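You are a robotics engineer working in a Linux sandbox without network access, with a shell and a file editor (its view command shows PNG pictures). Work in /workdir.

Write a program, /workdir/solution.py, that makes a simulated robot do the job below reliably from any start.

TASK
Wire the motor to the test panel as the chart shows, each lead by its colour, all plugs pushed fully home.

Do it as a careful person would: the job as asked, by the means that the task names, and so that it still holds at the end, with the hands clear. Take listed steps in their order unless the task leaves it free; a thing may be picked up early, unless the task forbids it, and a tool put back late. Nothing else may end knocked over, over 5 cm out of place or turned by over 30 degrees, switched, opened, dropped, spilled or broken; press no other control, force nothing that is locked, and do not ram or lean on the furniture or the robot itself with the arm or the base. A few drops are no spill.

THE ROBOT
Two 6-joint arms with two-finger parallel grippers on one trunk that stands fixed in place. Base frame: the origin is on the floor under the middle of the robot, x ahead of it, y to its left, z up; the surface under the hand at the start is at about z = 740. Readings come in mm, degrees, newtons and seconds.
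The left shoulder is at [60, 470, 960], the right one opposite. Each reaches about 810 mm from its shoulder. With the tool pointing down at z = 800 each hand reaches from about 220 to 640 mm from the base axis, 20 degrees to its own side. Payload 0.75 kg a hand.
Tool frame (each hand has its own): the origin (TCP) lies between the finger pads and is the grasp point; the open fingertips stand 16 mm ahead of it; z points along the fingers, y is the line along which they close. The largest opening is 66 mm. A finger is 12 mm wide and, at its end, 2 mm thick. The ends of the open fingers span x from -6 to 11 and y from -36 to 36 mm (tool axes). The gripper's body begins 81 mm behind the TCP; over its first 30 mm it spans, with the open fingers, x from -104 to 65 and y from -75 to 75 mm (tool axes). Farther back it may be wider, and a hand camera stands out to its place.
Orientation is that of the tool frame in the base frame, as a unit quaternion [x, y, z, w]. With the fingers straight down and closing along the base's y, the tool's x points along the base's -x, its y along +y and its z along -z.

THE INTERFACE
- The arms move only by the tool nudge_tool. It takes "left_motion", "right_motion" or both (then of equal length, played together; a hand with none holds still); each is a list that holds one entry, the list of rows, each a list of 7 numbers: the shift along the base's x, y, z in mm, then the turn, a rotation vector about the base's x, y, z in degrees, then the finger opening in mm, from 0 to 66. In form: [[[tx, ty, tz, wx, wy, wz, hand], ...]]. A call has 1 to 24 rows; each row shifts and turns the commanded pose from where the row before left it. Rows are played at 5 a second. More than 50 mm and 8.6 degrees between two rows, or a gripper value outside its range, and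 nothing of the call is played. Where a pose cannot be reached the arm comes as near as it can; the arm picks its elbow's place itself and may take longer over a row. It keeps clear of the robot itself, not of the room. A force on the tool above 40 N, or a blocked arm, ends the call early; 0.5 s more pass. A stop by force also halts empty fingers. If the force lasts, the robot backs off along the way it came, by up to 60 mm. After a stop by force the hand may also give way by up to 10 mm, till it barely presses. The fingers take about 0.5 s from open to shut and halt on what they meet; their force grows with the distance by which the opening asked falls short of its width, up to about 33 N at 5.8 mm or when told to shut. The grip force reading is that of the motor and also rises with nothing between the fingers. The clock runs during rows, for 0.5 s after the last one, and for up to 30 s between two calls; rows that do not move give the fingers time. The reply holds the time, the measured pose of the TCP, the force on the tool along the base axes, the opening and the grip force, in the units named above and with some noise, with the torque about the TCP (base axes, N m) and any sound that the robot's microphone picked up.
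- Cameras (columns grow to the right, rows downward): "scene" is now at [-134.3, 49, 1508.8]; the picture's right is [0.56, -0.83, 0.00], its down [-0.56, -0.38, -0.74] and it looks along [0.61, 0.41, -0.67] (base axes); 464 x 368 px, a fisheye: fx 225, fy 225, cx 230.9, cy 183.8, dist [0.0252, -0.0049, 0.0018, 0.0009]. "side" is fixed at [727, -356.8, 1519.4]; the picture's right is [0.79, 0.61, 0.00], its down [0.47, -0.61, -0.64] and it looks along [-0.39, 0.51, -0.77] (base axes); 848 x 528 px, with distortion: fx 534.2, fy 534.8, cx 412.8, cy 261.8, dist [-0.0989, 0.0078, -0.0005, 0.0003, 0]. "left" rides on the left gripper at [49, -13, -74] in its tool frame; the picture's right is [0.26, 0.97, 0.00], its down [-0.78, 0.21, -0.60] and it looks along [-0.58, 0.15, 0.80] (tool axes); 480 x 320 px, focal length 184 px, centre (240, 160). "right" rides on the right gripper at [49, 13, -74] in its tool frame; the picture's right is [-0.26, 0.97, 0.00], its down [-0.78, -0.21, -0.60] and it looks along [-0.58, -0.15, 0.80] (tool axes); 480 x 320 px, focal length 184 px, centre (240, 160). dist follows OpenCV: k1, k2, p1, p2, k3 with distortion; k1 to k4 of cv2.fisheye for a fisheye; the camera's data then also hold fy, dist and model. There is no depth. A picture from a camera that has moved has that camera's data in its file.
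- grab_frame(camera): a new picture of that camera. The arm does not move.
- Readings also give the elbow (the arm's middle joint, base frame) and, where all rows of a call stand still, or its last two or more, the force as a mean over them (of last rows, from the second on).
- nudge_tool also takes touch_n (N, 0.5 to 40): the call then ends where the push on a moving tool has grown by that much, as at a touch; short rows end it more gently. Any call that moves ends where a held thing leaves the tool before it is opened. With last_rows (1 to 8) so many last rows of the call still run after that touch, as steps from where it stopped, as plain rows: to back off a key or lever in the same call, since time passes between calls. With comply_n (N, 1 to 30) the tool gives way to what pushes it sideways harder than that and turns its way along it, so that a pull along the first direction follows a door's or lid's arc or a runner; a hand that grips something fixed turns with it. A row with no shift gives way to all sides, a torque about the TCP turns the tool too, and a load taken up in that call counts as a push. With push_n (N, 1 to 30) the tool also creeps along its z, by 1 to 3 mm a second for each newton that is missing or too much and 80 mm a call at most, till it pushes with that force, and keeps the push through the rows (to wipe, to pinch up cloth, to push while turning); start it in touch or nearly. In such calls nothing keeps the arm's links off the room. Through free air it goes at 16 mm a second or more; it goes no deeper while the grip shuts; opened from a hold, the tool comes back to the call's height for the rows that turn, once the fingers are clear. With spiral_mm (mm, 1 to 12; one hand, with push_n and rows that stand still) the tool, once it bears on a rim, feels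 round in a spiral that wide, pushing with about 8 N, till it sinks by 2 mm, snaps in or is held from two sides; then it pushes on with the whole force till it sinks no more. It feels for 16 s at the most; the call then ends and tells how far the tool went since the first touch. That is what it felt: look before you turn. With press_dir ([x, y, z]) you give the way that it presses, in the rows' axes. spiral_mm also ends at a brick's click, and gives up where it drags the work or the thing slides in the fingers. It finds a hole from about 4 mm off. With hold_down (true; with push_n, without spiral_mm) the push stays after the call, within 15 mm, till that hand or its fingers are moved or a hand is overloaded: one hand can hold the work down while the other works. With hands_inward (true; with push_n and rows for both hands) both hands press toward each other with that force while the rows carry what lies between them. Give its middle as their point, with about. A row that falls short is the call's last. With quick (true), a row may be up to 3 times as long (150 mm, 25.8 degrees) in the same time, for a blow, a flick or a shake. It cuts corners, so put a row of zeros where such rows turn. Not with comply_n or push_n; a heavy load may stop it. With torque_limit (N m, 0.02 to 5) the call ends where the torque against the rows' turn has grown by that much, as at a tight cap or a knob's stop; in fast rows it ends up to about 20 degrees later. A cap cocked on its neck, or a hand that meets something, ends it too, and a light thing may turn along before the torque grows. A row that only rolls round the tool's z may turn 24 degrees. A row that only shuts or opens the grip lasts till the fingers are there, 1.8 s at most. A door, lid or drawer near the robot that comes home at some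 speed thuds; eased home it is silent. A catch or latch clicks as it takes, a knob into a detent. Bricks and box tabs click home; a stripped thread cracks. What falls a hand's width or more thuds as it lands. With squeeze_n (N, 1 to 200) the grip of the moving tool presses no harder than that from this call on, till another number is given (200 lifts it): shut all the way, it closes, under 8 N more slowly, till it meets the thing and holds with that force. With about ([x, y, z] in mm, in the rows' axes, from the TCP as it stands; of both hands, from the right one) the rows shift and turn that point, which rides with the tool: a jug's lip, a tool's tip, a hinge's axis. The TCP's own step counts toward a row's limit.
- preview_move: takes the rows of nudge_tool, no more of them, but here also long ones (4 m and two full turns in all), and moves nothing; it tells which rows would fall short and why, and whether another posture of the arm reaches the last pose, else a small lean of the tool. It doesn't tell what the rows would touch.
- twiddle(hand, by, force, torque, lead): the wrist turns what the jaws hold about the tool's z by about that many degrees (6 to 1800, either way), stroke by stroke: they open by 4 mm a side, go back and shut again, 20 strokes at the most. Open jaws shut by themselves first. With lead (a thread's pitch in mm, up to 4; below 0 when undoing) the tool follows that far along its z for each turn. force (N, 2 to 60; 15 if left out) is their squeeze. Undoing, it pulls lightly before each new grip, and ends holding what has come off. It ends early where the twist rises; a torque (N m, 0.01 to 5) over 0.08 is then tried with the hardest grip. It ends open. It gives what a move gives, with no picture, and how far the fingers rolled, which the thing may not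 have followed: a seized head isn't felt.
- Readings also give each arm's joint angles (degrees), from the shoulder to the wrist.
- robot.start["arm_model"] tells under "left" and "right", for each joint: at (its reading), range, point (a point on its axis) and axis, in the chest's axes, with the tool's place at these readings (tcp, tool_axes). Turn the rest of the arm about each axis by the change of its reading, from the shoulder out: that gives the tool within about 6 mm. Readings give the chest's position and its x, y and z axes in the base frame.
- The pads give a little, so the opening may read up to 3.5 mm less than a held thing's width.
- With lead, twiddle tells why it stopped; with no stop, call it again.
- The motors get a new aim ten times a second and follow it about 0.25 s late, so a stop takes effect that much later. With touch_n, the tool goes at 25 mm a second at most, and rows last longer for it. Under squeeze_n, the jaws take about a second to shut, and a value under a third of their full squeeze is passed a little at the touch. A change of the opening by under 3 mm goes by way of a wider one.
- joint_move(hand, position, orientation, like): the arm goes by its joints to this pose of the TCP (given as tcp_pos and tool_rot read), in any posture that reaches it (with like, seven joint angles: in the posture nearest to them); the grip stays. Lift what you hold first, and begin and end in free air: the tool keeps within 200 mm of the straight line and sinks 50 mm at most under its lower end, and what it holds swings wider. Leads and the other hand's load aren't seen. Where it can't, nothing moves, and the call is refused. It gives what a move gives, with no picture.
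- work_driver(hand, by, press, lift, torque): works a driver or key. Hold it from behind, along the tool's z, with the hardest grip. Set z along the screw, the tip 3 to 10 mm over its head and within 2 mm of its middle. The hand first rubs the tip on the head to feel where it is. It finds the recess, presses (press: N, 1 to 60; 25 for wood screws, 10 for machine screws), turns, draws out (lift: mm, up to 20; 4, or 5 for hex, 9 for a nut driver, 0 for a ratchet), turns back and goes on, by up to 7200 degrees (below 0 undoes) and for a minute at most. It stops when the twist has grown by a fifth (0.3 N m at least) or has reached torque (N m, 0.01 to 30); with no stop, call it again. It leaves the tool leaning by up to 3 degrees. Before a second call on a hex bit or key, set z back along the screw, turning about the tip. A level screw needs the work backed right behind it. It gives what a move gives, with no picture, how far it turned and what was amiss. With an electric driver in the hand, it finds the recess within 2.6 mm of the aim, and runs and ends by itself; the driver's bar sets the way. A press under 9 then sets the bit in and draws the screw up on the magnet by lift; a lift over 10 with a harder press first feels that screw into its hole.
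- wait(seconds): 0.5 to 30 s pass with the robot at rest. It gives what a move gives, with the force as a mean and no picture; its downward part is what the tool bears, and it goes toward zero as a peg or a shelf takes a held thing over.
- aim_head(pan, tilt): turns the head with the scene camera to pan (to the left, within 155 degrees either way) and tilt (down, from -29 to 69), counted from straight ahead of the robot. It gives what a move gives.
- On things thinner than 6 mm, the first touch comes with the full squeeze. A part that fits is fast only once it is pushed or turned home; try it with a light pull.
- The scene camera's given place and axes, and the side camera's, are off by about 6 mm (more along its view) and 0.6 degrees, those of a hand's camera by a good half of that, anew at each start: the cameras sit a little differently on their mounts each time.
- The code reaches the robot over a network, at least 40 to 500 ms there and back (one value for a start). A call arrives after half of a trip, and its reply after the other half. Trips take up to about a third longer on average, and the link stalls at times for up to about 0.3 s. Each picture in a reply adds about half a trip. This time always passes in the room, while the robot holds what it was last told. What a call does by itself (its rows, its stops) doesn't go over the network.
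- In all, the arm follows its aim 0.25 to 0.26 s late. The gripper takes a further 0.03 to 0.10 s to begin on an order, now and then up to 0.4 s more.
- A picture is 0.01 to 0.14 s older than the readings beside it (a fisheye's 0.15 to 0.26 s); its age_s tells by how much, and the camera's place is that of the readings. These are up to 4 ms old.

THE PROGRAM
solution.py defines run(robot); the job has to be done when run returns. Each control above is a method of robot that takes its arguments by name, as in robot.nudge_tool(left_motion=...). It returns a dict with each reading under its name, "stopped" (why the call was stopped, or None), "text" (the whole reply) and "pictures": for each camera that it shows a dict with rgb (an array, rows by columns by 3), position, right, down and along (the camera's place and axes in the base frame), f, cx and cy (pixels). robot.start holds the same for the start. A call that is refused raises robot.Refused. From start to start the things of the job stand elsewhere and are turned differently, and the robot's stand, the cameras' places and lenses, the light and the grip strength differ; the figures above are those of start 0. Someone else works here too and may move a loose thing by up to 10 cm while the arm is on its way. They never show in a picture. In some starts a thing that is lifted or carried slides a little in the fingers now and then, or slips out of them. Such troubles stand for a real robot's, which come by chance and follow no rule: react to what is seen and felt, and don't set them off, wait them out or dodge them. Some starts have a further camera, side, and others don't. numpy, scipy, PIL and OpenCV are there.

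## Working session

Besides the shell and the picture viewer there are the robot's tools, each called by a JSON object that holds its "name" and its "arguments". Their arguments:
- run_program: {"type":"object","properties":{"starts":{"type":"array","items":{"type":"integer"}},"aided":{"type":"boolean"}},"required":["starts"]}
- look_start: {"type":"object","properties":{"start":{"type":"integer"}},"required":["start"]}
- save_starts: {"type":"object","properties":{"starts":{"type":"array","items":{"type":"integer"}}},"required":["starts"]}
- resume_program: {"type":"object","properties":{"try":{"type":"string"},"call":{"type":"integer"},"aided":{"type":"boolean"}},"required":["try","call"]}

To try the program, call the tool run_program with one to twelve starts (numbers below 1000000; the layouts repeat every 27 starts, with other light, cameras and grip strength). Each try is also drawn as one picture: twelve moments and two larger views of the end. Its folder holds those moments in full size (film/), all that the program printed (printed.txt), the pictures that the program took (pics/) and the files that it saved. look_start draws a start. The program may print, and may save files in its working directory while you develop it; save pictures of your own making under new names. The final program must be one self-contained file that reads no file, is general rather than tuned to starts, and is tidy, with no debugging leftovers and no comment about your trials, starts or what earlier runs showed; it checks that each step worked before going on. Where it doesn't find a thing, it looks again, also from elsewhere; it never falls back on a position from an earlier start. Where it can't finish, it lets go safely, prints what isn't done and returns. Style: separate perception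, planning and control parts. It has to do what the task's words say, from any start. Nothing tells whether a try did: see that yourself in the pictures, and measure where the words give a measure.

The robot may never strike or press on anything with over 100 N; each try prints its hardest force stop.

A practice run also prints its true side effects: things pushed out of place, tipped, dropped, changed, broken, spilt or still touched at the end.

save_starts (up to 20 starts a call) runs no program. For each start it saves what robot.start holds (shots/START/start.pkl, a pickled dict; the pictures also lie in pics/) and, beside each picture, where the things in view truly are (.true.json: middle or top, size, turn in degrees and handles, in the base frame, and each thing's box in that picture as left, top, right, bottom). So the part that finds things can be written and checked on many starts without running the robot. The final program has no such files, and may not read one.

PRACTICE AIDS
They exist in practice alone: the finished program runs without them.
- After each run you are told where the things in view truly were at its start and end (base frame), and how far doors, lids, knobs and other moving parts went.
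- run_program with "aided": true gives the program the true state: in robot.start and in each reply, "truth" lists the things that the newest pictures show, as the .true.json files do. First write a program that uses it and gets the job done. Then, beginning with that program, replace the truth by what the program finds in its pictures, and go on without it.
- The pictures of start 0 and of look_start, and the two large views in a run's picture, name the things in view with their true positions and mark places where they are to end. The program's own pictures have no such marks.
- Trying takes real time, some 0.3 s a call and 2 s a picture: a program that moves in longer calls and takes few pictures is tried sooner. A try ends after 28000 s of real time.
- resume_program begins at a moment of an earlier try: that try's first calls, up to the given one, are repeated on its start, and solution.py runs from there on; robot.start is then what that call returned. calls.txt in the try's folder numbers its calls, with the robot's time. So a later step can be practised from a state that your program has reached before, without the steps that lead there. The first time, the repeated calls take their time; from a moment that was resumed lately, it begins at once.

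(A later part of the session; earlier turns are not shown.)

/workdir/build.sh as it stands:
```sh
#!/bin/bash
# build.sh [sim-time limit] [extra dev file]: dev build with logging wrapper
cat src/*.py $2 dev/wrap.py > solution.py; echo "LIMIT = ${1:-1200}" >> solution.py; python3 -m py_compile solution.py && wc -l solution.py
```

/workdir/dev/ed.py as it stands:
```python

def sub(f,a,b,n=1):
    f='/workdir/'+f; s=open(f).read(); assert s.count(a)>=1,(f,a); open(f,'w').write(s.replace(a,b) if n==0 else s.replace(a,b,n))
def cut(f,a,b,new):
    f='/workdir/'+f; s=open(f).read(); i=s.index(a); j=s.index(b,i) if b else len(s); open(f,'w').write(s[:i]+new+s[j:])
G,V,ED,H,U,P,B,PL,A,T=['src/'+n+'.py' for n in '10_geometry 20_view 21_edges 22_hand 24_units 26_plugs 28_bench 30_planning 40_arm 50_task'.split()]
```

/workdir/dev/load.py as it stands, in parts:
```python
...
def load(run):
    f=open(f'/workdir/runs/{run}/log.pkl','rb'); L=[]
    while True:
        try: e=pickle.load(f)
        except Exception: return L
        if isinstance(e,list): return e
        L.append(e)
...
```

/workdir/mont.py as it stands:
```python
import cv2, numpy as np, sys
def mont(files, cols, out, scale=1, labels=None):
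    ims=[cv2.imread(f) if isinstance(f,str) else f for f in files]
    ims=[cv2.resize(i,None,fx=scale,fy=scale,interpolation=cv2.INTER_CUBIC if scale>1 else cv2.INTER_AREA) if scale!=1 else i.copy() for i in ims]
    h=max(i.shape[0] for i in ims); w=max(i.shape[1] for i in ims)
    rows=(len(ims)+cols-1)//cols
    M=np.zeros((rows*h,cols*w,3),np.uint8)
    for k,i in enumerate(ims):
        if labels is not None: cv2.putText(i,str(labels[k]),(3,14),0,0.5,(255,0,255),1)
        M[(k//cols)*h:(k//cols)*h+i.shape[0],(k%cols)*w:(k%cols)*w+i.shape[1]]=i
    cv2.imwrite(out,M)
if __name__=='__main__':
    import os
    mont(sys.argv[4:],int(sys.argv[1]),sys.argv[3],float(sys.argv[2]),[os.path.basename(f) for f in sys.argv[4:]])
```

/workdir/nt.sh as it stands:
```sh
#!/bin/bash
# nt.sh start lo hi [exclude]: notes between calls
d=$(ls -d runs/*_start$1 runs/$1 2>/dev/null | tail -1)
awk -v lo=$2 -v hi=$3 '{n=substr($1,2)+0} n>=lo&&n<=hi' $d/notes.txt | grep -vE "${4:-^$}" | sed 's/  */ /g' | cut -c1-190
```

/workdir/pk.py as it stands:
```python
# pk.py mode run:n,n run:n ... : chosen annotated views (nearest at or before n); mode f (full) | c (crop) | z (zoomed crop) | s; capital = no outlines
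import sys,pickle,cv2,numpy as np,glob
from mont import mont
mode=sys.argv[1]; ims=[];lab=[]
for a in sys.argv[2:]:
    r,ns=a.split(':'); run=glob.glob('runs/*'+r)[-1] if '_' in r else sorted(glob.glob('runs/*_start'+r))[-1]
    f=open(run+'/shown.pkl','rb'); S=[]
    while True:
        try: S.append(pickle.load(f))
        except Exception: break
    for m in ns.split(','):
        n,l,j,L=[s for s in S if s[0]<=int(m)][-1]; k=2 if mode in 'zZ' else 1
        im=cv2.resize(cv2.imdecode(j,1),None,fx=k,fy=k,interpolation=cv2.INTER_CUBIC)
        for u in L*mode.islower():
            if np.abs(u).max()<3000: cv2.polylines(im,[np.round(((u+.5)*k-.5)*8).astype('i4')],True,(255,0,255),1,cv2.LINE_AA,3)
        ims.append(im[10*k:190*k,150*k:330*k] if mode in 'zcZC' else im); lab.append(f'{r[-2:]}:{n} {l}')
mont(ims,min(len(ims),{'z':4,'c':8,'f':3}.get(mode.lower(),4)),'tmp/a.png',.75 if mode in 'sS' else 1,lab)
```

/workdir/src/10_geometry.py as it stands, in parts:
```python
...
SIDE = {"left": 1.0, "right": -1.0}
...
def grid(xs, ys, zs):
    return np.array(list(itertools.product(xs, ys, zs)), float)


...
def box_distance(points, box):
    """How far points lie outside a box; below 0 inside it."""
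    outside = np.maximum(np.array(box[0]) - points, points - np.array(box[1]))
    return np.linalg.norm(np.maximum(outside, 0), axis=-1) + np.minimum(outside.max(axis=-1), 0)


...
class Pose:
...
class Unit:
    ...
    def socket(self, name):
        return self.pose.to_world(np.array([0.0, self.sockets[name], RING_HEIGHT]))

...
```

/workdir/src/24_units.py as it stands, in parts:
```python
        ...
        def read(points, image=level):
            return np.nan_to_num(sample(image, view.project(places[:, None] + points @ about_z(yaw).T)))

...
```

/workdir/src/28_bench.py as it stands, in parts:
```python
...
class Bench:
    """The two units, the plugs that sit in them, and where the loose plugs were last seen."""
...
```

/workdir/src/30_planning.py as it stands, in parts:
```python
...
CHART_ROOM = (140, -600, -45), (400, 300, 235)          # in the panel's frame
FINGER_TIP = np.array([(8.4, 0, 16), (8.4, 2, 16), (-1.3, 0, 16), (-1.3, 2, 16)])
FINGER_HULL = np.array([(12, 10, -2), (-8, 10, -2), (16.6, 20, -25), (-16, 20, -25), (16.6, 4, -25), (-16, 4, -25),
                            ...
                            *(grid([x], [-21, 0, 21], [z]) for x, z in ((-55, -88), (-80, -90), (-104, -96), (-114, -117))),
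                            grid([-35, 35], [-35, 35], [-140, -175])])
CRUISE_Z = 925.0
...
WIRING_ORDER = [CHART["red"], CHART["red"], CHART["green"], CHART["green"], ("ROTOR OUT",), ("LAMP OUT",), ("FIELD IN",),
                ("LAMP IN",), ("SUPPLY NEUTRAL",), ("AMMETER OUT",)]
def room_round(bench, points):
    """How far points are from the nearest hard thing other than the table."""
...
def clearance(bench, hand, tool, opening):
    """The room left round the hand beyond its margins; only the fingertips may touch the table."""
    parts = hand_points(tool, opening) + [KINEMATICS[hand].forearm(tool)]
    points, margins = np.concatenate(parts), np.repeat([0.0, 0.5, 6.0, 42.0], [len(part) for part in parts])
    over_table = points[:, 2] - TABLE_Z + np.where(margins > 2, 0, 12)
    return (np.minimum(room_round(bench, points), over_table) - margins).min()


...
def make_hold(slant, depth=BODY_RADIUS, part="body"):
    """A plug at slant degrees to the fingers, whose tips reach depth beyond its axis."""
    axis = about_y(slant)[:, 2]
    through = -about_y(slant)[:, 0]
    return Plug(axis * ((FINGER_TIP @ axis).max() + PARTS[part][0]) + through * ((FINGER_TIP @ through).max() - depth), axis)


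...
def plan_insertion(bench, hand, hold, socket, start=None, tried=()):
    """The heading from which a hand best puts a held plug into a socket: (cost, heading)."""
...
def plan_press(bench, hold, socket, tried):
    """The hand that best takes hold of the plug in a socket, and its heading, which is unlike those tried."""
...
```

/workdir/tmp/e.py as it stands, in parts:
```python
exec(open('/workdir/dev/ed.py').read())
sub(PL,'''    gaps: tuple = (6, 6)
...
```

```bash
cd /workdir && cat > dev/t43.py <<'EOF'
# insertion plans per socket in wiring order for logged benches
exec(open('/workdir/dev/load.py').read())
out=[]
for d in sorted(glob.glob('/workdir/runs/01[456]_start*')):
    f=open(d+'/state.pkl','rb'); s=pickle.load(f); b=Bench()
    for u,p in zip(b.units,s['units']): u.pose=Pose(*p)
    row=[]
    for name in ['SUPPLY LIVE','AMMETER IN','ROTOR IN','FIELD OUT']+[w[0] for w in WIRING_ORDER[4:]]:
        row.append(min(plan_insertion(b,h,make_hold(sl),name)[0] for h in SIDE for sl in (50,))); b.seated.add(name)
    for name in sorted(b.seated):
        assert plan_press(b,make_hold(50),name,[])[1] is not None,(d,name)
    out.append(row)
print(np.max(out,0),np.mean(out,0))
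EOF
python3 dev/t43.py; cat > /tmp/e5.py <<'EOF'
exec(open('/workdir/dev/ed.py').read())
sub(PL,'''                            grid([-35, 35], [-35, 35], [-140, -175])])''','''                            grid([-42], [-42, -14, 14, 42], [-88, -112]), grid([-35, 35], [-35, 0, 35], [-140, -175])])''')
sub(PL,'''    return (np.minimum(room_round(bench, points), over_table) - margins).min()
''','''    over_plugs = [box_distance(parts[2] - bench.socket(name), STIFF_LEAD).min() for name in bench.seated]
    return min([(np.minimum(room_round(bench, points), over_table) - margins).min()] + over_plugs)
''')
sub(PL,'''FINGER_TIP =''','''STIFF_LEAD = (-16, -16, 0), (16, 16, 58)                # about a socket: its plug, and the lead that rises from it
FINGER_TIP =''')
EOF
python3 /tmp/e5.py; python3 dev/t43.py
```

```text
[0.04 0.16 0.16 0.64 0.7  0.16 0.8  0.98 1.02 0.66] [0.   0.03 0.02 0.53 0.58 0.01 0.66 0.45 0.45 0.49]
[0.04 0.16 0.16 0.64 0.7  0.16 0.8  0.98 1.02 0.66] [0.   0.03 0.02 0.53 0.58 0.01 0.66 0.45 0.45 0.49]
```

```bash
cd /workdir && ./build.sh 1400
```

```text
2052 solution.py
```

{"name": "run_program", "arguments": {"starts": [5401,5402,5403,5404,5405,5406,5407,5408,5409,5410]}}

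```text
start 5401: the program ran to its end; ended at 580 s after 375 calls; force stops 0; side effects: none; picture: runs/017_start5401/film.png
truly, at the start (base frame, mm): red test lead middle [411.0, 344.0, 743.0]; red plug middle [370.0, 421.0, 746.0], turned -157.0 degrees; red plug middle [410.0, 439.0, 746.0], turned 25.0 degrees; yellow test lead middle [286.0, 271.0, 742.0]; yellow plug middle [233.0, 397.0, 746.0], turned -170.0 degrees; yellow plug middle [275.0, 408.0, 746.0], turned 16.0 degrees; blue test lead middle [292.0, 35.0, 744.0]; blue plug middle [331.0, 146.0, 748.0], turned -102.0 degrees; blue plug middle [367.0, 135.0, 746.0], turned -104.0 degrees; green test lead middle [324.0, -101.0, 743.0]; green plug middle [314.0, -184.0, 746.0], turned 13.0 degrees; green plug middle [357.0, -175.0, 746.0], turned -169.0 degrees; black test lead middle [308.0, 42.0, 742.0]; black plug middle [250.0, -76.0, 746.0], turned -23.0 degrees; black plug middle [291.0, -89.0, 746.0], turned 162.0 degrees; rewound motor middle [536.0, -127.0, 785.0], turned -89.0 degrees
truly, at the end (base frame, mm): red test lead middle [490.0, 337.0, 853.0]; red plug middle [460.0, 405.0, 795.0], turned -42.0 degrees; red plug middle [460.0, 275.0, 795.0], turned -133.0 degrees; yellow test lead middle [451.0, 263.0, 829.0]; yellow plug middle [460.0, 100.0, 795.0], turned -10.0 degrees; yellow plug middle [460.0, 455.0, 795.0], turned -173.0 degrees; blue test lead middle [477.0, -72.0, 825.0]; blue plug middle [460.0, 50.0, 795.0], turned -11.0 degrees; blue plug middle [493.0, -197.0, 795.0], turned -41.0 degrees; green test lead middle [525.0, -124.0, 855.0]; green plug middle [491.0, -103.0, 795.0], turned -160.0 degrees; green plug middle [492.0, -153.0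, 795.0], turned -157.0 degrees; black test lead middle [464.0, 59.0, 814.0]; black plug middle [490.0, -59.0, 795.0], turned 159.0 degrees; black plug middle [460.0, 225.0, 795.0], turned -110.0 degrees; green work sock middle [403.0, -451.0, 743.0], its own corners (two of the hem, then the upper outer ends) [[219.0, -398.0, 746.0], [400.0, -540.0, 742.0], [605.0, -447.0, 744.0], [569.0, -376.0, 747.0]], the middle of its top edge [377.0, -436.0, 743.0], 100% lying open
All ten plugs are home.
FAILED black@301 wall 846 cpu 63

start 5402: the program ran to its end; ended at 642 s after 418 calls; force stops 0; side effects: none; picture: runs/017_start5402/film.png
truly, at the start (base frame, mm): red test lead middle [410.0, 206.0, 743.0]; red plug middle [375.0, 290.0, 746.0], turned -167.0 degrees; red plug middle [418.0, 301.0, 746.0], turned 16.0 degrees; yellow test lead middle [277.0, 280.0, 742.0]; yellow plug middle [209.0, 399.0, 746.0], turned -161.0 degrees; yellow plug middle [250.0, 415.0, 746.0], turned 21.0 degrees; blue test lead middle [345.0, -48.0, 742.0]; blue plug middle [246.0, 30.0, 746.0], turned -153.0 degrees; blue plug middle [286.0, 50.0, 746.0], turned 37.0 degrees; green test lead middle [301.0, -84.0, 745.0]; green plug middle [326.0, -162.0, 746.0], turned -123.0 degrees; green plug middle [362.0, -140.0, 746.0], turned -143.0 degrees; black test lead middle [313.0, -157.0, 742.0]; black plug middle [270.0, -282.0, 746.0], turned 170.0 degrees; black plug middle [314.0, -289.0, 746.0], turned -2.0 degrees; rewound motor middle [500.0, -179.0, 785.0], turned -100.0 degrees
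truly, at the end (base frame, mm): red test lead middle [461.0, 293.0, 866.0]; red plug middle [460.0, 355.0, 795.0], turned -1.0 degrees; red plug middle [460.0, 225.0, 795.0], turned -18.0 degrees; yellow test lead middle [468.0, 214.0, 840.0]; yellow plug middle [460.0, 50.0, 795.0], turned -37.0 degrees; yellow plug middle [460.0, 405.0, 795.0], turned 172.0 degrees; blue test lead middle [463.0, -118.0, 820.0]; blue plug middle [460.0, 0.0, 795.0], turned 0.0 degrees; blue plug middle [443.0, -239.0, 795.0], turned -163.0 degrees; green test lead middle [487.0, -185.0, 838.0]; green plug middle [460.0, -147.0, 795.0], turned -177.0 degrees; green plug middle [451.0, -196.0, 795.0], turned -90.0 degrees; black test lead middle [469.0, 22.0, 811.0]; black plug middle [468.0, -103.0, 795.0], turned 168.0 degrees; black plug middle [460.0, 175.0, 795.0], turned -11.0 degrees; green work sock middle [403.0, -501.0, 743.0], its own corners (two of the hem, then the upper outer ends) [[219.0, -448.0, 746.0], [400.0, -590.0, 742.0], [605.0, -497.0, 744.0], [569.0, -426.0, 747.0]], the middle of its top edge [376.0, -486.0, 743.0], 100% lying open
All ten plugs are home.
REGRIP @279 FAILED black@317 PRESS LAMP @396 REGRIP @404 wall 904 cpu 62

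start 5403: the program ran to its end; ended at 868 s after 466 calls; force stops 0; side effects: none; picture: runs/017_start5403/film.png
truly, at the start (base frame, mm): red test lead middle [494.0, 240.0, 743.0]; red plug middle [459.0, 327.0, 746.0], turned -173.0 degrees; red plug middle [503.0, 333.0, 746.0], turned 13.0 degrees; yellow test lead middle [311.0, 111.0, 728.0]; yellow plug middle [356.0, 238.0, 746.0], turned -33.0 degrees; yellow plug middle [393.0, 214.0, 746.0], turned -33.0 degrees; blue test lead middle [428.0, -38.0, 743.0]; blue plug middle [457.0, 85.0, 746.0], turned -28.0 degrees; blue plug middle [494.0, 59.0, 746.0], turned -17.0 degrees; green test lead middle [468.0, -266.0, 743.0]; green plug middle [471.0, -349.0, 746.0], turned 19.0 degrees; green plug middle [513.0, -336.0, 746.0], turned -163.0 degrees; black test lead middle [395.0, -92.0, 743.0]; black plug middle [385.0, -224.0, 746.0], turned -165.0 degrees; black plug middle [431.0, -218.0, 746.0], turned 176.0 degrees; rewound motor middle [651.0, -297.0, 785.0], turned -109.0 degrees
truly, at the end (base frame, mm): red test lead middle [639.0, 188.0, 845.0]; red plug middle [610.0, 255.0, 795.0], turned 2.0 degrees; red plug middle [610.0, 125.0, 795.0], turned -155.0 degrees; yellow test lead middle [643.0, 128.0, 853.0]; yellow plug middle [610.0, 305.0, 795.0], turned 165.0 degrees; yellow plug middle [610.0, -50.0, 795.0], turned -140.0 degrees; blue test lead middle [590.0, -198.0, 825.0]; blue plug middle [610.0, -100.0, 795.0], turned -30.0 degrees; blue plug middle [587.0, -347.0, 795.0], turned -150.0 degrees; green test lead middle [613.0, -280.0, 875.0]; green plug middle [617.0, -259.0, 795.0], turned 120.0 degrees; green plug middle [601.0, -306.0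, 795.0], turned 179.0 degrees; black test lead middle [603.0, -84.0, 821.0]; black plug middle [631.0, -217.0, 795.0], turned 146.0 degrees; black plug middle [610.0, 75.0, 795.0], turned -169.0 degrees; green work sock middle [553.0, -601.0, 743.0], its own corners (two of the hem, then the upper outer ends) [[369.0, -548.0, 746.0], [550.0, -690.0, 742.0], [755.0, -597.0, 744.0], [719.0, -526.0, 747.0]], the middle of its top edge [526.0, -587.0, 743.0], 100% lying open
All ten plugs are home.
FAILED blue@240 FAILED yello@291 MISSED black@349 NO GRA black@351 FAILED black@418 wall 1138 cpu 99

start 5404: the program ran to its end; ended at 623 s after 365 calls; force stops 0; side effects: none; picture: runs/017_start5404/film.png
truly, at the start (base frame, mm): red test lead middle [412.0, 193.0, 743.0]; red plug middle [409.0, 286.0, 746.0], turned 167.0 degrees; red plug middle [452.0, 277.0, 746.0], turned -9.0 degrees; yellow test lead middle [300.0, 77.0, 742.0]; yellow plug middle [339.0, 209.0, 746.0], turned -26.0 degrees; yellow plug middle [378.0, 190.0, 746.0], turned -26.0 degrees; blue test lead middle [409.0, -70.0, 744.0]; blue plug middle [431.0, 51.0, 746.0], turned 159.0 degrees; blue plug middle [472.0, 36.0, 746.0], turned 165.0 degrees; green test lead middle [484.0, -168.0, 743.0]; green plug middle [447.0, -242.0, 746.0], turned -10.0 degrees; green plug middle [490.0, -250.0, 746.0], turned 169.0 degrees; black test lead middle [406.0, -127.0, 742.0]; black plug middle [327.0, -233.0, 746.0], turned 151.0 degrees; black plug middle [366.0, -253.0, 746.0], turned 140.0 degrees; rewound motor middle [598.0, -248.0, 785.0], turned -84.0 degrees
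truly, at the end (base frame, mm): red test lead middle [589.0, 185.0, 854.0]; red plug middle [560.0, 255.0, 796.0], turned -11.0 degrees; red plug middle [560.0, 125.0, 795.0], turned -122.0 degrees; yellow test lead middle [555.0, 112.0, 829.0]; yellow plug middle [560.0, -50.0, 795.0], turned -26.0 degrees; yellow plug middle [560.0, 305.0, 795.0], turned -164.0 degrees; blue test lead middle [558.0, -238.0, 817.0]; blue plug middle [560.0, -321.0, 795.0], turned -14.0 degrees; blue plug middle [560.0, -100.0, 795.0], turned 179.0 degrees; green test lead middle [582.0, -261.0, 853.0]; green plug middle [556.0, -277.0, 795.0], turned -152.0 degrees; green plug middle [551.0, -227.0, 795.0], turned -152.0 degrees; black test lead middle [551.0, -52.0, 818.0]; black plug middle [547.0, -184.0, 795.0], turned -177.0 degrees; black plug middle [560.0, 75.0, 795.0], turned -139.0 degrees; green work sock middle [503.0, -601.0, 743.0], its own corners (two of the hem, then the upper outer ends) [[319.0, -548.0, 746.0], [500.0, -690.0, 742.0], [705.0, -597.0, 744.0], [669.0, -526.0, 747.0]], the middle of its top edge [477.0, -586.0, 743.0], 100% lying open
All ten plugs are home.
wall 833 cpu 50

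start 5405: the program ran to its end; ended at 679 s after 370 calls; force stops 1, the hardest at 47 N; side effects: none; picture: runs/017_start5405/film.png
truly, at the start (base frame, mm): red test lead middle [407.0, 271.0, 743.0]; red plug middle [378.0, 359.0, 746.0], turned 7.0 degrees; red plug middle [422.0, 363.0, 746.0], turned 6.0 degrees; yellow test lead middle [326.0, 195.0, 742.0]; yellow plug middle [226.0, 289.0, 746.0], turned -143.0 degrees; yellow plug middle [261.0, 316.0, 746.0], turned 38.0 degrees; blue test lead middle [270.0, -132.0, 742.0]; blue plug middle [269.0, -10.0, 746.0], turned 170.0 degrees; blue plug middle [313.0, -18.0, 746.0], turned 167.0 degrees; green test lead middle [344.0, -250.0, 743.0]; green plug middle [349.0, -333.0, 746.0], turned 20.0 degrees; green plug middle [391.0, -318.0, 746.0], turned -161.0 degrees; black test lead middle [218.0, -20.0, 742.0]; black plug middle [210.0, -152.0, 746.0], turned -175.0 degrees; black plug middle [253.0, -147.0, 746.0], turned -151.0 degrees; rewound motor middle [519.0, -201.0, 785.0], turned -91.0 degrees
truly, at the end (base frame, mm): red test lead middle [486.0, 233.0, 831.0]; red plug middle [460.0, 305.0, 795.0], turned -8.0 degrees; red plug middle [460.0, 175.0, 795.0], turned -149.0 degrees; yellow test lead middle [469.0, 169.0, 843.0]; yellow plug middle [460.0, 0.0, 795.0], turned -31.0 degrees; yellow plug middle [460.0, 355.0, 795.0], turned 170.0 degrees; blue test lead middle [469.0, -149.0, 834.0]; blue plug middle [460.0, -50.0, 795.0], turned -27.0 degrees; blue plug middle [473.0, -269.0, 795.0], turned -49.0 degrees; green test lead middle [478.0, -196.0, 875.0]; green plug middle [474.0, -175.0, 795.0], turned 157.0 degrees; green plug middle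 [473.0, -225.0, 795.0], turned -171.0 degrees; black test lead middle [476.0, -26.0, 833.0]; black plug middle [475.0, -131.0, 795.0], turned 136.0 degrees; black plug middle [460.0, 125.0, 795.0], turned -140.0 degrees; green work sock middle [403.0, -551.0, 743.0], its own corners (two of the hem, then the upper outer ends) [[219.0, -498.0, 746.0], [400.0, -640.0, 742.0], [605.0, -547.0, 744.0], [569.0, -476.0, 747.0]], the middle of its top edge [377.0, -536.0, 743.0], 100% lying open
All ten plugs are home.
MISSED red@72 wall 880 cpu 91

start 5406: the program ran to its end; ended at 679 s after 438 calls; force stops 0; side effects: none; picture: runs/017_start5406/film.png
truly, at the start (base frame, mm): red test lead middle [426.0, 290.0, 743.0]; red plug middle [422.0, 383.0, 746.0], turned 167.0 degrees; red plug middle [466.0, 375.0, 746.0], turned -2.0 degrees; yellow test lead middle [386.0, 332.0, 742.0]; yellow plug middle [364.0, 451.0, 746.0], turned -154.0 degrees; yellow plug middle [403.0, 470.0, 746.0], turned 27.0 degrees; blue test lead middle [319.0, 0.0, 742.0]; blue plug middle [345.0, 119.0, 746.0], turned 157.0 degrees; blue plug middle [386.0, 103.0, 746.0], turned 154.0 degrees; green test lead middle [472.0, -76.0, 743.0]; green plug middle [429.0, -147.0, 746.0], turned -16.0 degrees; green plug middle [471.0, -159.0, 746.0], turned 163.0 degrees; black test lead middle [422.0, 66.0, 742.0]; black plug middle [372.0, -56.0, 746.0], turned 167.0 degrees; black plug middle [415.0, -66.0, 746.0], turned -12.0 degrees; rewound motor middle [620.0, -115.0, 785.0], turned -76.0 degrees
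truly, at the end (base frame, mm): red test lead middle [555.0, 321.0, 814.0]; red plug middle [560.0, 275.0, 795.0], turned 6.0 degrees; red plug middle [560.0, 405.0, 795.0], turned -158.0 degrees; yellow test lead middle [559.0, 260.0, 828.0]; yellow plug middle [560.0, 100.0, 795.0], turned -4.0 degrees; yellow plug middle [560.0, 455.0, 795.0], turned -39.0 degrees; blue test lead middle [606.0, -68.0, 839.0]; blue plug middle [560.0, 50.0, 795.0], turned -21.0 degrees; blue plug middle [592.0, -193.0, 795.0], turned 25.0 degrees; green test lead middle [611.0, -121.0, 837.0]; green plug middle [570.0, -102.0, 795.0], turned -138.0 degrees; green plug middle [582.0, -150.0, 795.0], turned -107.0 degrees; black test lead middle [553.0, 85.0, 828.0]; black plug middle [560.0, -59.0, 795.0], turned 152.0 degrees; black plug middle [560.0, 225.0, 795.0], turned -158.0 degrees; green work sock middle [503.0, -451.0, 743.0], its own corners (two of the hem, then the upper outer ends) [[319.0, -398.0, 746.0], [500.0, -540.0, 742.0], [705.0, -447.0, 744.0], [669.0, -376.0, 747.0]], the middle of its top edge [476.0, -437.0, 743.0], 100% lying open
All ten plugs are home.
MISSED red@74 FAILED red@94 FAILED yello@395 wall 952 cpu 81

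start 5407: the program ran to its end; ended at 567 s after 360 calls; force stops 0; side effects: none; picture: runs/017_start5407/film.png
truly, at the start (base frame, mm): red test lead middle [372.0, 262.0, 743.0]; red plug middle [401.0, 351.0, 746.0], turned 147.0 degrees; red plug middle [438.0, 328.0, 746.0], turned -26.0 degrees; yellow test lead middle [263.0, 207.0, 742.0]; yellow plug middle [249.0, 343.0, 746.0], turned 175.0 degrees; yellow plug middle [293.0, 340.0, 746.0], turned -3.0 degrees; blue test lead middle [363.0, -104.0, 742.0]; blue plug middle [296.0, -2.0, 746.0], turned -157.0 degrees; blue plug middle [336.0, 15.0, 746.0], turned 24.0 degrees; green test lead middle [426.0, -101.0, 744.0]; green plug middle [380.0, -170.0, 746.0], turned -42.0 degrees; green plug middle [422.0, -184.0, 746.0], turned -18.0 degrees; black test lead middle [346.0, -201.0, 742.0]; black plug middle [338.0, -315.0, 746.0], turned 160.0 degrees; black plug middle [379.0, -330.0, 746.0], turned 143.0 degrees; rewound motor middle [569.0, -202.0, 785.0], turned -86.0 degrees
truly, at the end (base frame, mm): red test lead middle [550.0, 239.0, 853.0]; red plug middle [510.0, 175.0, 795.0], turned 44.0 degrees; red plug middle [510.0, 305.0, 795.0], turned 6.0 degrees; yellow test lead middle [501.0, 162.0, 827.0]; yellow plug middle [510.0, 0.0, 795.0], turned -10.0 degrees; yellow plug middle [510.0, 355.0, 795.0], turned 174.0 degrees; blue test lead middle [541.0, -170.0, 839.0]; blue plug middle [510.0, -50.0, 795.0], turned -6.0 degrees; blue plug middle [529.0, -274.0, 795.0], turned -62.0 degrees; green test lead middle [559.0, -196.0, 838.0]; green plug middle [523.0, -180.0, 795.0], turned -173.0 degrees; green plug middle [526.0, -230.0, 795.0],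 turned -118.0 degrees; black test lead middle [511.0, 7.0, 838.0]; black plug middle [519.0, -136.0, 795.0], turned -167.0 degrees; black plug middle [510.0, 125.0, 795.0], turned -106.0 degrees; green work sock middle [453.0, -551.0, 743.0], its own corners (two of the hem, then the upper outer ends) [[269.0, -498.0, 746.0], [450.0, -640.0, 742.0], [655.0, -547.0, 744.0], [619.0, -476.0, 747.0]], the middle of its top edge [427.0, -536.0, 743.0], 100% lying open
All ten plugs are home.
wall 764 cpu 48

start 5408: the program ran to its end; ended at 658 s after 428 calls; force stops 0; side effects: none; picture: runs/017_start5408/film.png
truly, at the start (base frame, mm): red test lead middle [461.0, 119.0, 743.0]; red plug middle [462.0, 211.0, 746.0], turned 164.0 degrees; red plug middle [505.0, 201.0, 746.0], turned -9.0 degrees; yellow test lead middle [368.0, 94.0, 742.0]; yellow plug middle [309.0, 217.0, 746.0], turned -165.0 degrees; yellow plug middle [351.0, 230.0, 746.0], turned 17.0 degrees; blue test lead middle [497.0, -226.0, 742.0]; blue plug middle [448.0, -121.0, 746.0], turned -155.0 degrees; blue plug middle [488.0, -102.0, 746.0], turned -155.0 degrees; green test lead middle [431.0, -226.0, 743.0]; green plug middle [420.0, -308.0, 746.0], turned 8.0 degrees; green plug middle [464.0, -302.0, 746.0], turned -173.0 degrees; black test lead middle [307.0, -219.0, 742.0]; black plug middle [332.0, -349.0, 746.0], turned -160.0 degrees; black plug middle [373.0, -334.0, 746.0], turned 22.0 degrees; rewound motor middle [599.0, -334.0, 785.0], turned -95.0 degrees
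truly, at the end (base frame, mm): red test lead middle [540.0, 125.0, 820.0]; red plug middle [560.0, 205.0, 795.0], turned 45.0 degrees; red plug middle [560.0, 75.0, 795.0], turned -23.0 degrees; yellow test lead middle [554.0, 54.0, 832.0]; yellow plug middle [560.0, -100.0, 795.0], turned -56.0 degrees; yellow plug middle [560.0, 255.0, 795.0], turned 171.0 degrees; blue test lead middle [563.0, -292.0, 824.0]; blue plug middle [548.0, -399.0, 795.0], turned 0.0 degrees; blue plug middle [560.0, -150.0, 795.0], turned -31.0 degrees; green test lead middle [588.0, -331.0, 842.0]; green plug middle [556.0, -306.0, 795.0], turned -177.0 degrees; green plug middle [552.0, -355.0, 795.0], turned -120.0 degrees; black test lead middle [566.0, -112.0, 829.0]; black plug middle [560.0, -262.0, 795.0], turned -175.0 degrees; black plug middle [560.0, 25.0, 795.0], turned -148.0 degrees; green work sock middle [503.0, -651.0, 743.0], its own corners (two of the hem, then the upper outer ends) [[319.0, -598.0, 746.0], [500.0, -740.0, 742.0], [705.0, -647.0, 744.0], [669.0, -576.0, 747.0]], the middle of its top edge [476.0, -637.0, 743.0], 100% lying open
All ten plugs are home.
FAILED red@79 FAILED red@99 FAILED yello@382 wall 908 cpu 70

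start 5409: the program ran to its end; ended at 649 s after 390 calls; force stops 0; side effects: none; picture: runs/017_start5409/film.png
truly, at the start (base frame, mm): red test lead middle [511.0, 169.0, 743.0]; red plug middle [481.0, 238.0, 746.0], turned -145.0 degrees; red plug middle [482.0, 259.0, 746.0], turned 52.0 degrees; yellow test lead middle [388.0, 110.0, 742.0]; yellow plug middle [322.0, 230.0, 746.0], turned -162.0 degrees; yellow plug middle [364.0, 245.0, 746.0], turned 21.0 degrees; blue test lead middle [483.0, -112.0, 745.0]; blue plug middle [441.0, 0.0, 746.0], turned -166.0 degrees; blue plug middle [484.0, 11.0, 746.0], turned -166.0 degrees; green test lead middle [479.0, -118.0, 743.0]; green plug middle [441.0, -192.0, 746.0], turned -10.0 degrees; green plug middle [484.0, -201.0, 746.0], turned -10.0 degrees; black test lead middle [296.0, -140.0, 742.0]; black plug middle [295.0, -272.0, 746.0], turned -171.0 degrees; black plug middle [339.0, -265.0, 746.0], turned 11.0 degrees; rewound motor middle [603.0, -214.0, 785.0], turned -87.0 degrees
truly, at the end (base frame, mm): red test lead middle [538.0, 231.0, 812.0]; red plug middle [560.0, 305.0, 795.0], turned 42.0 degrees; red plug middle [560.0, 175.0, 795.0], turned -31.0 degrees; yellow test lead middle [552.0, 161.0, 823.0]; yellow plug middle [560.0, 0.0, 795.0], turned -28.0 degrees; blue test lead middle [540.0, -179.0, 799.0]; blue plug middle [561.0, -285.0, 795.0], turned 8.0 degrees; blue plug middle [560.0, -50.0, 795.0], turned -122.0 degrees; green test lead middle [589.0, -223.0, 849.0]; green plug middle [556.0, -191.0, 795.0], turned -163.0 degrees; green plug middle [559.0, -241.0, 795.0], turned -63.0 degrees; black test lead middle [572.0, -4.0,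 833.0]; black plug middle [554.0, -147.0, 795.0], turned -179.0 degrees; black plug middle [560.0, 125.0, 795.0], turned -110.0 degrees; green work sock middle [503.0, -551.0, 743.0], its own corners (two of the hem, then the upper outer ends) [[319.0, -498.0, 746.0], [500.0, -640.0, 742.0], [705.0, -547.0, 744.0], [669.0, -476.0, 747.0]], the middle of its top edge [477.0, -536.0, 743.0], 100% lying open; green work sock middle [502.0, -696.0, 743.0], its own corners (two of the hem, then the upper outer ends) [[320.0, -637.0, 746.0], [496.0, -784.0, 742.0], [704.0, -699.0, 744.0], [671.0, -627.0, 747.0]], the middle of its top edge [476.0, -680.0, 743.0], 100% lying open
All ten plugs are home.
FAILED black@312 wall 850 cpu 73

start 5410: the program ran to its end; ended at 689 s after 372 calls; force stops 0; side effects: none; picture: runs/017_start5410/film.png
truly, at the start (base frame, mm): red test lead middle [426.0, 128.0, 743.0]; red plug middle [390.0, 202.0, 746.0], turned 6.0 degrees; red plug middle [434.0, 199.0, 746.0], turned -3.0 degrees; yellow test lead middle [326.0, 86.0, 742.0]; yellow plug middle [302.0, 197.0, 746.0], turned -146.0 degrees; yellow plug middle [338.0, 221.0, 746.0], turned 35.0 degrees; blue test lead middle [345.0, -14.0, 742.0]; blue plug middle [384.0, 103.0, 746.0], turned 152.0 degrees; blue plug middle [422.0, 81.0, 746.0], turned 149.0 degrees; green test lead middle [445.0, -142.0, 743.0]; green plug middle [407.0, -215.0, 746.0], turned -11.0 degrees; green plug middle [450.0, -224.0, 746.0], turned 168.0 degrees; black test lead middle [324.0, -173.0, 742.0]; black plug middle [273.0, -295.0, 746.0], turned -10.0 degrees; black plug middle [314.0, -304.0, 746.0], turned -10.0 degrees; rewound motor middle [581.0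, -274.0, 785.0], turned -83.0 degrees
truly, at the end (base frame, mm): red test lead middle [543.0, 199.0, 842.0]; red plug middle [510.0, 255.0, 795.0], turned -17.0 degrees; red plug middle [510.0, 125.0, 795.0], turned -22.0 degrees; yellow test lead middle [505.0, 111.0, 821.0]; yellow plug middle [510.0, -50.0, 795.0], turned -29.0 degrees; yellow plug middle [510.0, 305.0, 795.0], turned -61.0 degrees; blue test lead middle [556.0, -228.0, 849.0]; blue plug middle [510.0, -100.0, 795.0], turned -26.0 degrees; blue plug middle [545.0, -348.0, 795.0], turned -160.0 degrees; green test lead middle [569.0, -277.0, 841.0]; green plug middle [540.0, -304.0, 795.0], turned 179.0 degrees; green plug middle [534.0, -255.0, 795.0], turned -160.0 degrees; black test lead middle [529.0, -55.0, 822.0]; black plug middle [528.0, -211.0, 795.0], turned -174.0 degrees; black plug middle [510.0, 75.0, 795.0], turned 22.0 degrees; green work sock middle [453.0, -601.0, 743.0], its own corners (two of the hem, then the upper outer ends) [[269.0, -548.0, 746.0], [450.0, -690.0, 742.0], [655.0, -597.0, 744.0], [619.0, -526.0, 747.0]], the middle of its top edge [427.0, -586.0, 743.0], 100% lying open
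All ten plugs are home.
FAILED yello@323 wall 889 cpu 60
```

```bash
cd /workdir && mkdir -p bak/s017 && cp src/* bak/s017/; ./nt.sh 017_start5402 258 296 'arrive|fit|feel|trim' | cut -c1-120;  ./nt.sh 017_start5402 396 420 'arrive|fit|feel|trim' | cut -c1-120; echo; ./nt.sh 017_start5405 56 74 'fit' | cut -c1-150; grep "standing AMMETER OUT" runs/017_start5409/notes.txt
```

```text
[262 395s] hold w 10.1 tip [28.7 -0.1 36. ] slant 49.7->49.7 along 0.2 across 0.4 sc 0.51 
[262 395s] miss [ 0. -1.5 11.2] tilt 0.7
[263 396s] move [ 0.8 0. -4. 0. ] at [0.6 0.3 4.7] F [-2.1 1.9 2.6] 
[264 398s] move [ 0.9 -0.1 3. 0. ] at [ 1.1 -0.8 -0.9] F [ 0.5 -0. 3.2] 
[265 399s] move [0.7 0.2 7. 1. ] at [-0.2 0.1 -5.4] F [ 5. -3.2 4.4] 
[266 400s] move [ 0.1 -0. 9.4 4.6] at [ -0.3 -0.2 -10.9] F [-6.5 3.9 4.3] 
[267 401s] move [ 0.2 0. 13.4 4.5] at [ 0.7 -0.4 -12.4] F [ 0. -0.4 6.3] 
[268 402s] move [-0.1 0.2 14.9 6.5] at [ 0.3 -0.1 -14.6] F [ 4.4 -3.6 11.7] 
[269 404s] move [-0.2 0.2 17.1 11.5] at [ 0.3 -0.3 -17.1] F [-1.1 0.7 14.6] 
[270 405s] move [-0.3 0.4 19.6 14.8] at [ 0. -0. -17.2] F [ 2.8 -2.5 20.2] 
[271 406s] move [-1.8 0.4 19.7 16. ] at [ 0.2 -0.3 -17.2] F [ 1.5 -1.7 20.2] 
[272 407s] move [ 1.1 0.5 19.7 16. ] at [ 0.2 -0.2 -17.3] F [-5.1 2.9 20.6] 
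[273 408s] move [-0.5 -0.9 19.8 16. ] at [ 0.1 -0.4 -17.3] F [ 0.7 1.2 20.2] 
[274 409s] move [-0.5 2.2 19.8 16. ] at [ 0. -0.3 -17.3] F [ 4. -4.6 22.5] 
[277 412s] move [ 0. 0. 15. 0.] at [ 0.6 -0.8 -15.1] F [ 6.7 -3.6 1.5] 
[278 412s] move [-0.3 0.4 15. 0. ] at [ -0.4 -0.2 -14.3] F [ 6.2 -4. 2.3] 
[279 414s] REGRIP 10.8 [ -1.1 -0. -14.1] 
[281 416s] regripped 10.5 [31. -0.1 34. ] 
[282 418s] move [ 0. 0. 17.5 3. ] at [ -1.2 0.2 -15.3] F [ 3.1 -1. 8.1] 
[283 419s] move [ 0.5 -0.1 17.8 8. ] at [ -0.8 -0.1 -15.8] F [-3.1 2. 8.5] 
[284 420s] move [ 0.8 -0.1 18.3 8.7] at [ -0.6 0.1 -16.7] F [-1.9 0.6 11.7] 
[285 421s] move [ 1. -0.1 19.2 11.9] at [ -0.3 0.2 -16.8] F [-9.7 6.3 14.3] 
[286 423s] move [ 1.1 -0.2 19.3 14.5] at [ 0.9 -0.5 -17.1] F [-5.7 3.1 17.5] 
[287 424s] move [ 0.7 0. 19.6 17.7] at [ 0.9 -0.3 -17.2] F [-1.1 -0.2 21. ] 
[288 425s] ! None snap []
[288 425s] move [ 0.4 0.2 19.7 20. ] at [ 1.2 -0.6 -17.5] F [-3.9 1.7 23.1] 
[289 426s] move [ 0.4 0.2 19.5 18. ] at [ 1.3 -0.5 -17.7] F [-1.7 1.6 21.4] 
[290 427s] move [ 1.4 0.2 19.7 18. ] at [ 1.1 -0.1 -17.6] F [ 0.4 0.3 20.6] 
[291 427s] move [-0.6 0.2 19.6 18. ] at [ 1.3 -0.4 -17.7] F [ 0.1 -0.8 20.8] 
[294 431s] PUSHED left yellow LAMP IN True
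[295 431s] standing LAMP IN rise 3.2 tilt 2 sc 0.65 
[295 431s] HOME yellow LAMP IN
[396 602s] standing FIELD IN rise -1.9 tilt 6 sc 0.62 
[396 602s] standing FIELD OUT rise -1.8 tilt 8 sc 0.66 
[396 602s] PRESS LAMP IN
[400 613s] standing LAMP IN rise 3.4 tilt 1 sc 0.62 
[402 618s] move [ 0. 0. 14.6 0. ] at [ 2.4 -2.2 -16.3] F [ 6.9 -3.9 4.4] 
[403 619s] move [-1.2 1.1 14.6 0. ] at [ 0.4 -2.1 -16.6] F [ 6.6 -6.2 3.6] 
[404 625s] REGRIP 12.6 [ 0. -2.1 -17. ] 
[406 626s] regripped 11.2 [27.9 -2.2 32.6] 
[407 628s] move [ 0. -0. 17.1 4. ] at [ -0.2 0.1 -14.7] F [ 4. -1.3 10.9] 
[408 630s] move [ 0.1 -0. 17.2 9. ] at [ 1.7 0.2 -17.8] F [ 1.4 -1.2 13.2] 
[409 631s] move [-0.6 -0.1 20.3 14. ] at [ 0.9 0.5 -18.2] F [ 5.7 -0.3 24.2] 
[410 633s] move [-1. -0.3 20.7 18. ] at [ 1.5 0.5 -18.4] F [ 7.2 -1.4 25.8] 
[411 634s] move [-3.1 -0.5 20.9 18. ] at [ 1.5 0.6 -18.4] F [10.7 -3.4 28. ] 
[412 634s] move [-0.7 -0.8 20.9 18. ] at [ 1.4 0.8 -18.5] F [ 5. 0.6 25.9] 
[413 635s] move [-2.7 -2.6 21. 18. ] at [ 1.2 0.8 -18.6] F [ 8.1 0.9 27.6] 
[414 636s] move [-3. 0.1 21.1 18. ] at [ 1.4 0.5 -18.8] F [10. -1.9 28. ] 

[56 95s] standing AMMETER IN rise -0.6 tilt 2 sc 0.73 
[56 95s] HOME red AMMETER IN
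[58 102s] red [427.8 357.6 746. ] hd 99 dip -0 sc 0.70 bu 0.00 room 20 20 
[58 102s] PICK red SUPPLY LIVE ('left', 'pin', 115, -12, 0, (6, 6)) 5.0 [427.8 357.6 746. ]
[61 116s] arrive [-0.2 -0. 0.2 -1.2 1.7 -0. ]
[62 116s] red [428. 358.2 746. ] hd 98 dip -0 sc 0.65 bu 0.00 room 20 20 
[62 116s] pick ('pin', 115, -12, 0, (6, 6)) 5.0 moved 1.1 twist 1.3
[63 122s] arrive [-2.4 -2.3 3.3 -0.3 -0. -0.6]
[64 122s] red [428.2 357.3 746. ] hd 99 dip -0 sc 0.62 bu 0.00 room 20 20 
[64 122s] pick ('pin', 115, -12, 0, (6, 6)) 5.0 moved 1.0 twist 0.6
[65 126s] trim was [ 3.3 2. -7.8] now [-0.7 -0.6 -0.6] False
[66 127s] ! stopped in row 3 (left hand): the force on the tool passed its limit at 47 N (the readings are from after the stop); the commanded pose is
[66 127s] feel 19.6 of 20.6: behind 19.5 [-9.7 2.6 10.2]
[67 129s] down [ 0.5 -0.9 -20.4] F [-0.9 -0.3 1. ]
[69 131s] shut 0.0 F [-0.7 0.3 0.7] middle [-13.7 -5. 42.4]
[72 135s] MISSED red
[74 142s] red [428.2 357.4 746. ] hd 100 dip -0 sc 0.69 bu 0.00 room 20 20 
[74 142s] PICK red SUPPLY LIVE ('left', 'body', 56, -22, -24, (1, 6)) 1.5 [428.2 357.4 746. ]
[376 612s]    standing AMMETER OUT rise 0.9 tilt 5 sc 0.73 
[378 617s]    standing AMMETER OUT rise -0.5 tilt 3 sc 0.72 
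```

```bash
cd /workdir && ./nt.sh 017_start5403 336 352 'arrive|fit|feel|trim' | cut -c1-120; ./nt.sh 017_start5403 395 432 'arrive|fit|feel|trim' | cut -c1-120; grep -E "pick .* moved ([2-9][0-9]|[0-9]{3})" runs/01[5-7]*/notes.txt | cut -c1-130
```

```text
[338 608s] black [ 567.6 -313.7 746. ] hd -113 dip -0 sc 0.50 bu 0.00 room 20 20 
[338 608s] pick ('pin', 115, 12, 0, (6, 1)) 4.5 moved 2.2 twist 0.7
[340 613s] black [ 567.9 -313.7 746. ] hd -112 dip -0 sc 0.52 bu 0.00 room 20 20 
[340 613s] pick ('pin', 115, 12, 0, (6, 1)) 4.5 moved 0.6 twist 0.6
[344 622s] down [ 2. -3.7 -0.7] F [-22.2 0.5 13.4]
[346 624s] shut 0.0 F [-2.2 -0.5 1.2] middle [-20.1 -2.9 22.6]
[349 628s] MISSED black
[351 632s] black [ 567.2 -314.5 746. ] hd -105 dip -0 sc 0.53 bu 0.00 room 20 20 
[351 632s] NO GRASP black
[397 726s] standing FIELD IN rise -1.8 tilt 8 sc 0.66 
[397 726s] standing FIELD OUT rise -1.8 tilt 8 sc 0.62 
[399 740s] black [ 567.6 -313.7 746. ] hd -104 dip -0 sc 0.57 bu 0.00 room 20 20 
[399 740s] PICK black SUPPLY NEUTRAL ('right', 'neck', 90, 22, 0, (6, 1)) 2.0 [ 567.6 -313.7 746. ]
[402 750s] black [ 567.2 -314.3 746. ] hd -104 dip -0 sc 0.56 bu 0.00 room 20 20 
[402 750s] pick ('neck', 90, 22, 0, (6, 1)) 3.0 moved 1.2 twist 0.2
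[404 753s] black [ 567.1 -314.2 746. ] hd -104 dip -0 sc 0.51 bu 0.00 room 20 20 
[404 753s] pick ('neck', 90, 22, 0, (6, 1)) 3.5 moved 0.5 twist 0.4
[409 760s] down [-2.2 -0.5 1.1] F [-10.5 -2.7 6.8]
[411 762s] shut 5.2 F [-0.1 0.2 0.3] middle [27.5 -0.7 12.1]
[412 764s] put down (array([430.9, -90. , 746. ]), np.float64(-64.67831662291402))
[418 779s] FAILED black SUPPLY NEUTRAL
[421 789s] black [ 459. -106. 746.] hd -93 dip -0 sc 0.64 bu 0.00 room 20 20 
[421 789s] PICK black SUPPLY NEUTRAL ('left', 'body', 50, 12, 12, (6, 6)) 4.0 [ 459. -106. 746.]
[424 795s] black [ 458.6 -106.7 746. ] hd -93 dip -0 sc 0.67 bu 0.00 room 20 20 
[424 795s] pick ('body', 50, 12, 12, (6, 6)) 4.0 moved 0.8 twist 0.4
[426 798s] black [ 458.7 -107. 746. ] hd -93 dip -0 sc 0.70 bu 0.00 room 20 20 
[426 798s] pick ('body', 50, 12, 12, (6, 6)) 4.0 moved 0.3 twist 0.2
[432 808s] down [ 0.6 1.3 -1.8] F [-7.9 9.1 7.2]
runs/015_start10/notes.txt:[61 95s]    pick ('body', 56, -45, 0, (6, 6)) 4.5 moved 25.0 twist 19.8
runs/015_start11/notes.txt:[230 376s]    pick ('pin', 90, 0, 0, (6, 6)) 5.5 moved 26.0 twist 0.6
runs/015_start11/notes.txt:[316 513s]    pick ('pin', 90, 0, 0, (6, 6)) 5.5 moved 25.7 twist 0.9
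runs/015_start11/notes.txt:[320 518s]    pick ('body', 90, 0, 0, (6, 6)) 5.5 moved 25.6 twist 0.5
runs/015_start11/notes.txt:[326 525s]    pick ('pin', 90, 0, 0, (6, 6)) 5.5 moved 25.8 twist 0.8
runs/015_start12/notes.txt:[58 112s]    pick ('body', 50, 0, 12, (6, 6)) 7.0 moved 27.0 twist 11.7
runs/015_start12/notes.txt:[214 431s]    pick ('pin', 90, 12, 0, (6, 6)) 5.0 moved 24.3 twist 1.4
runs/015_start13/notes.txt:[289 470s]    pick ('neck', 90, 0, 0, (6, 6)) 7.0 moved 22.6 twist 4.1
runs/015_start13/notes.txt:[296 484s]    pick ('body', 90, 0, 0, (6, 6)) 7.0 moved 28.7 twist 7.8
runs/015_start13/notes.txt:[300 488s]    pick ('neck', 90, 0, 0, (6, 6)) 7.0 moved 22.4 twist 0.4
runs/015_start13/notes.txt:[307 502s]    pick ('neck', 90, 0, 0, (6, 6)) 7.0 moved 24.1 twist 4.3
runs/015_start13/notes.txt:[321 530s]    pick ('body', 90, 12, 0, (6, 6)) 7.0 moved 28.8 twist 7.0
runs/015_start13/notes.txt:[325 534s]    pick ('neck', 90, 12, 0, (6, 6)) 7.0 moved 22.7 twist 0.9
runs/015_start8/notes.txt:[63 101s]    pick ('neck', 90, -12, 0, (6, 6)) 7.0 moved 45.6 twist 11.5
runs/015_start8/notes.txt:[67 108s]    pick ('pin', 90, -12, 0, (6, 6)) 5.0 moved 47.8 twist 11.7
runs/015_start8/notes.txt:[73 118s]    pick ('body', 90, -12, 0, (1, 6)) 4.0 moved 22.5 twist 11.0
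```

```bash
cd /workdir && python3 pk.py F 017_start5402:262,295,400 017_start5405:58,64 017_start5403:351 && cp tmp/a.png tmp/b.png && python3 pk.py Z 017_start5402:262,295,400
```

```text
(no output)
```

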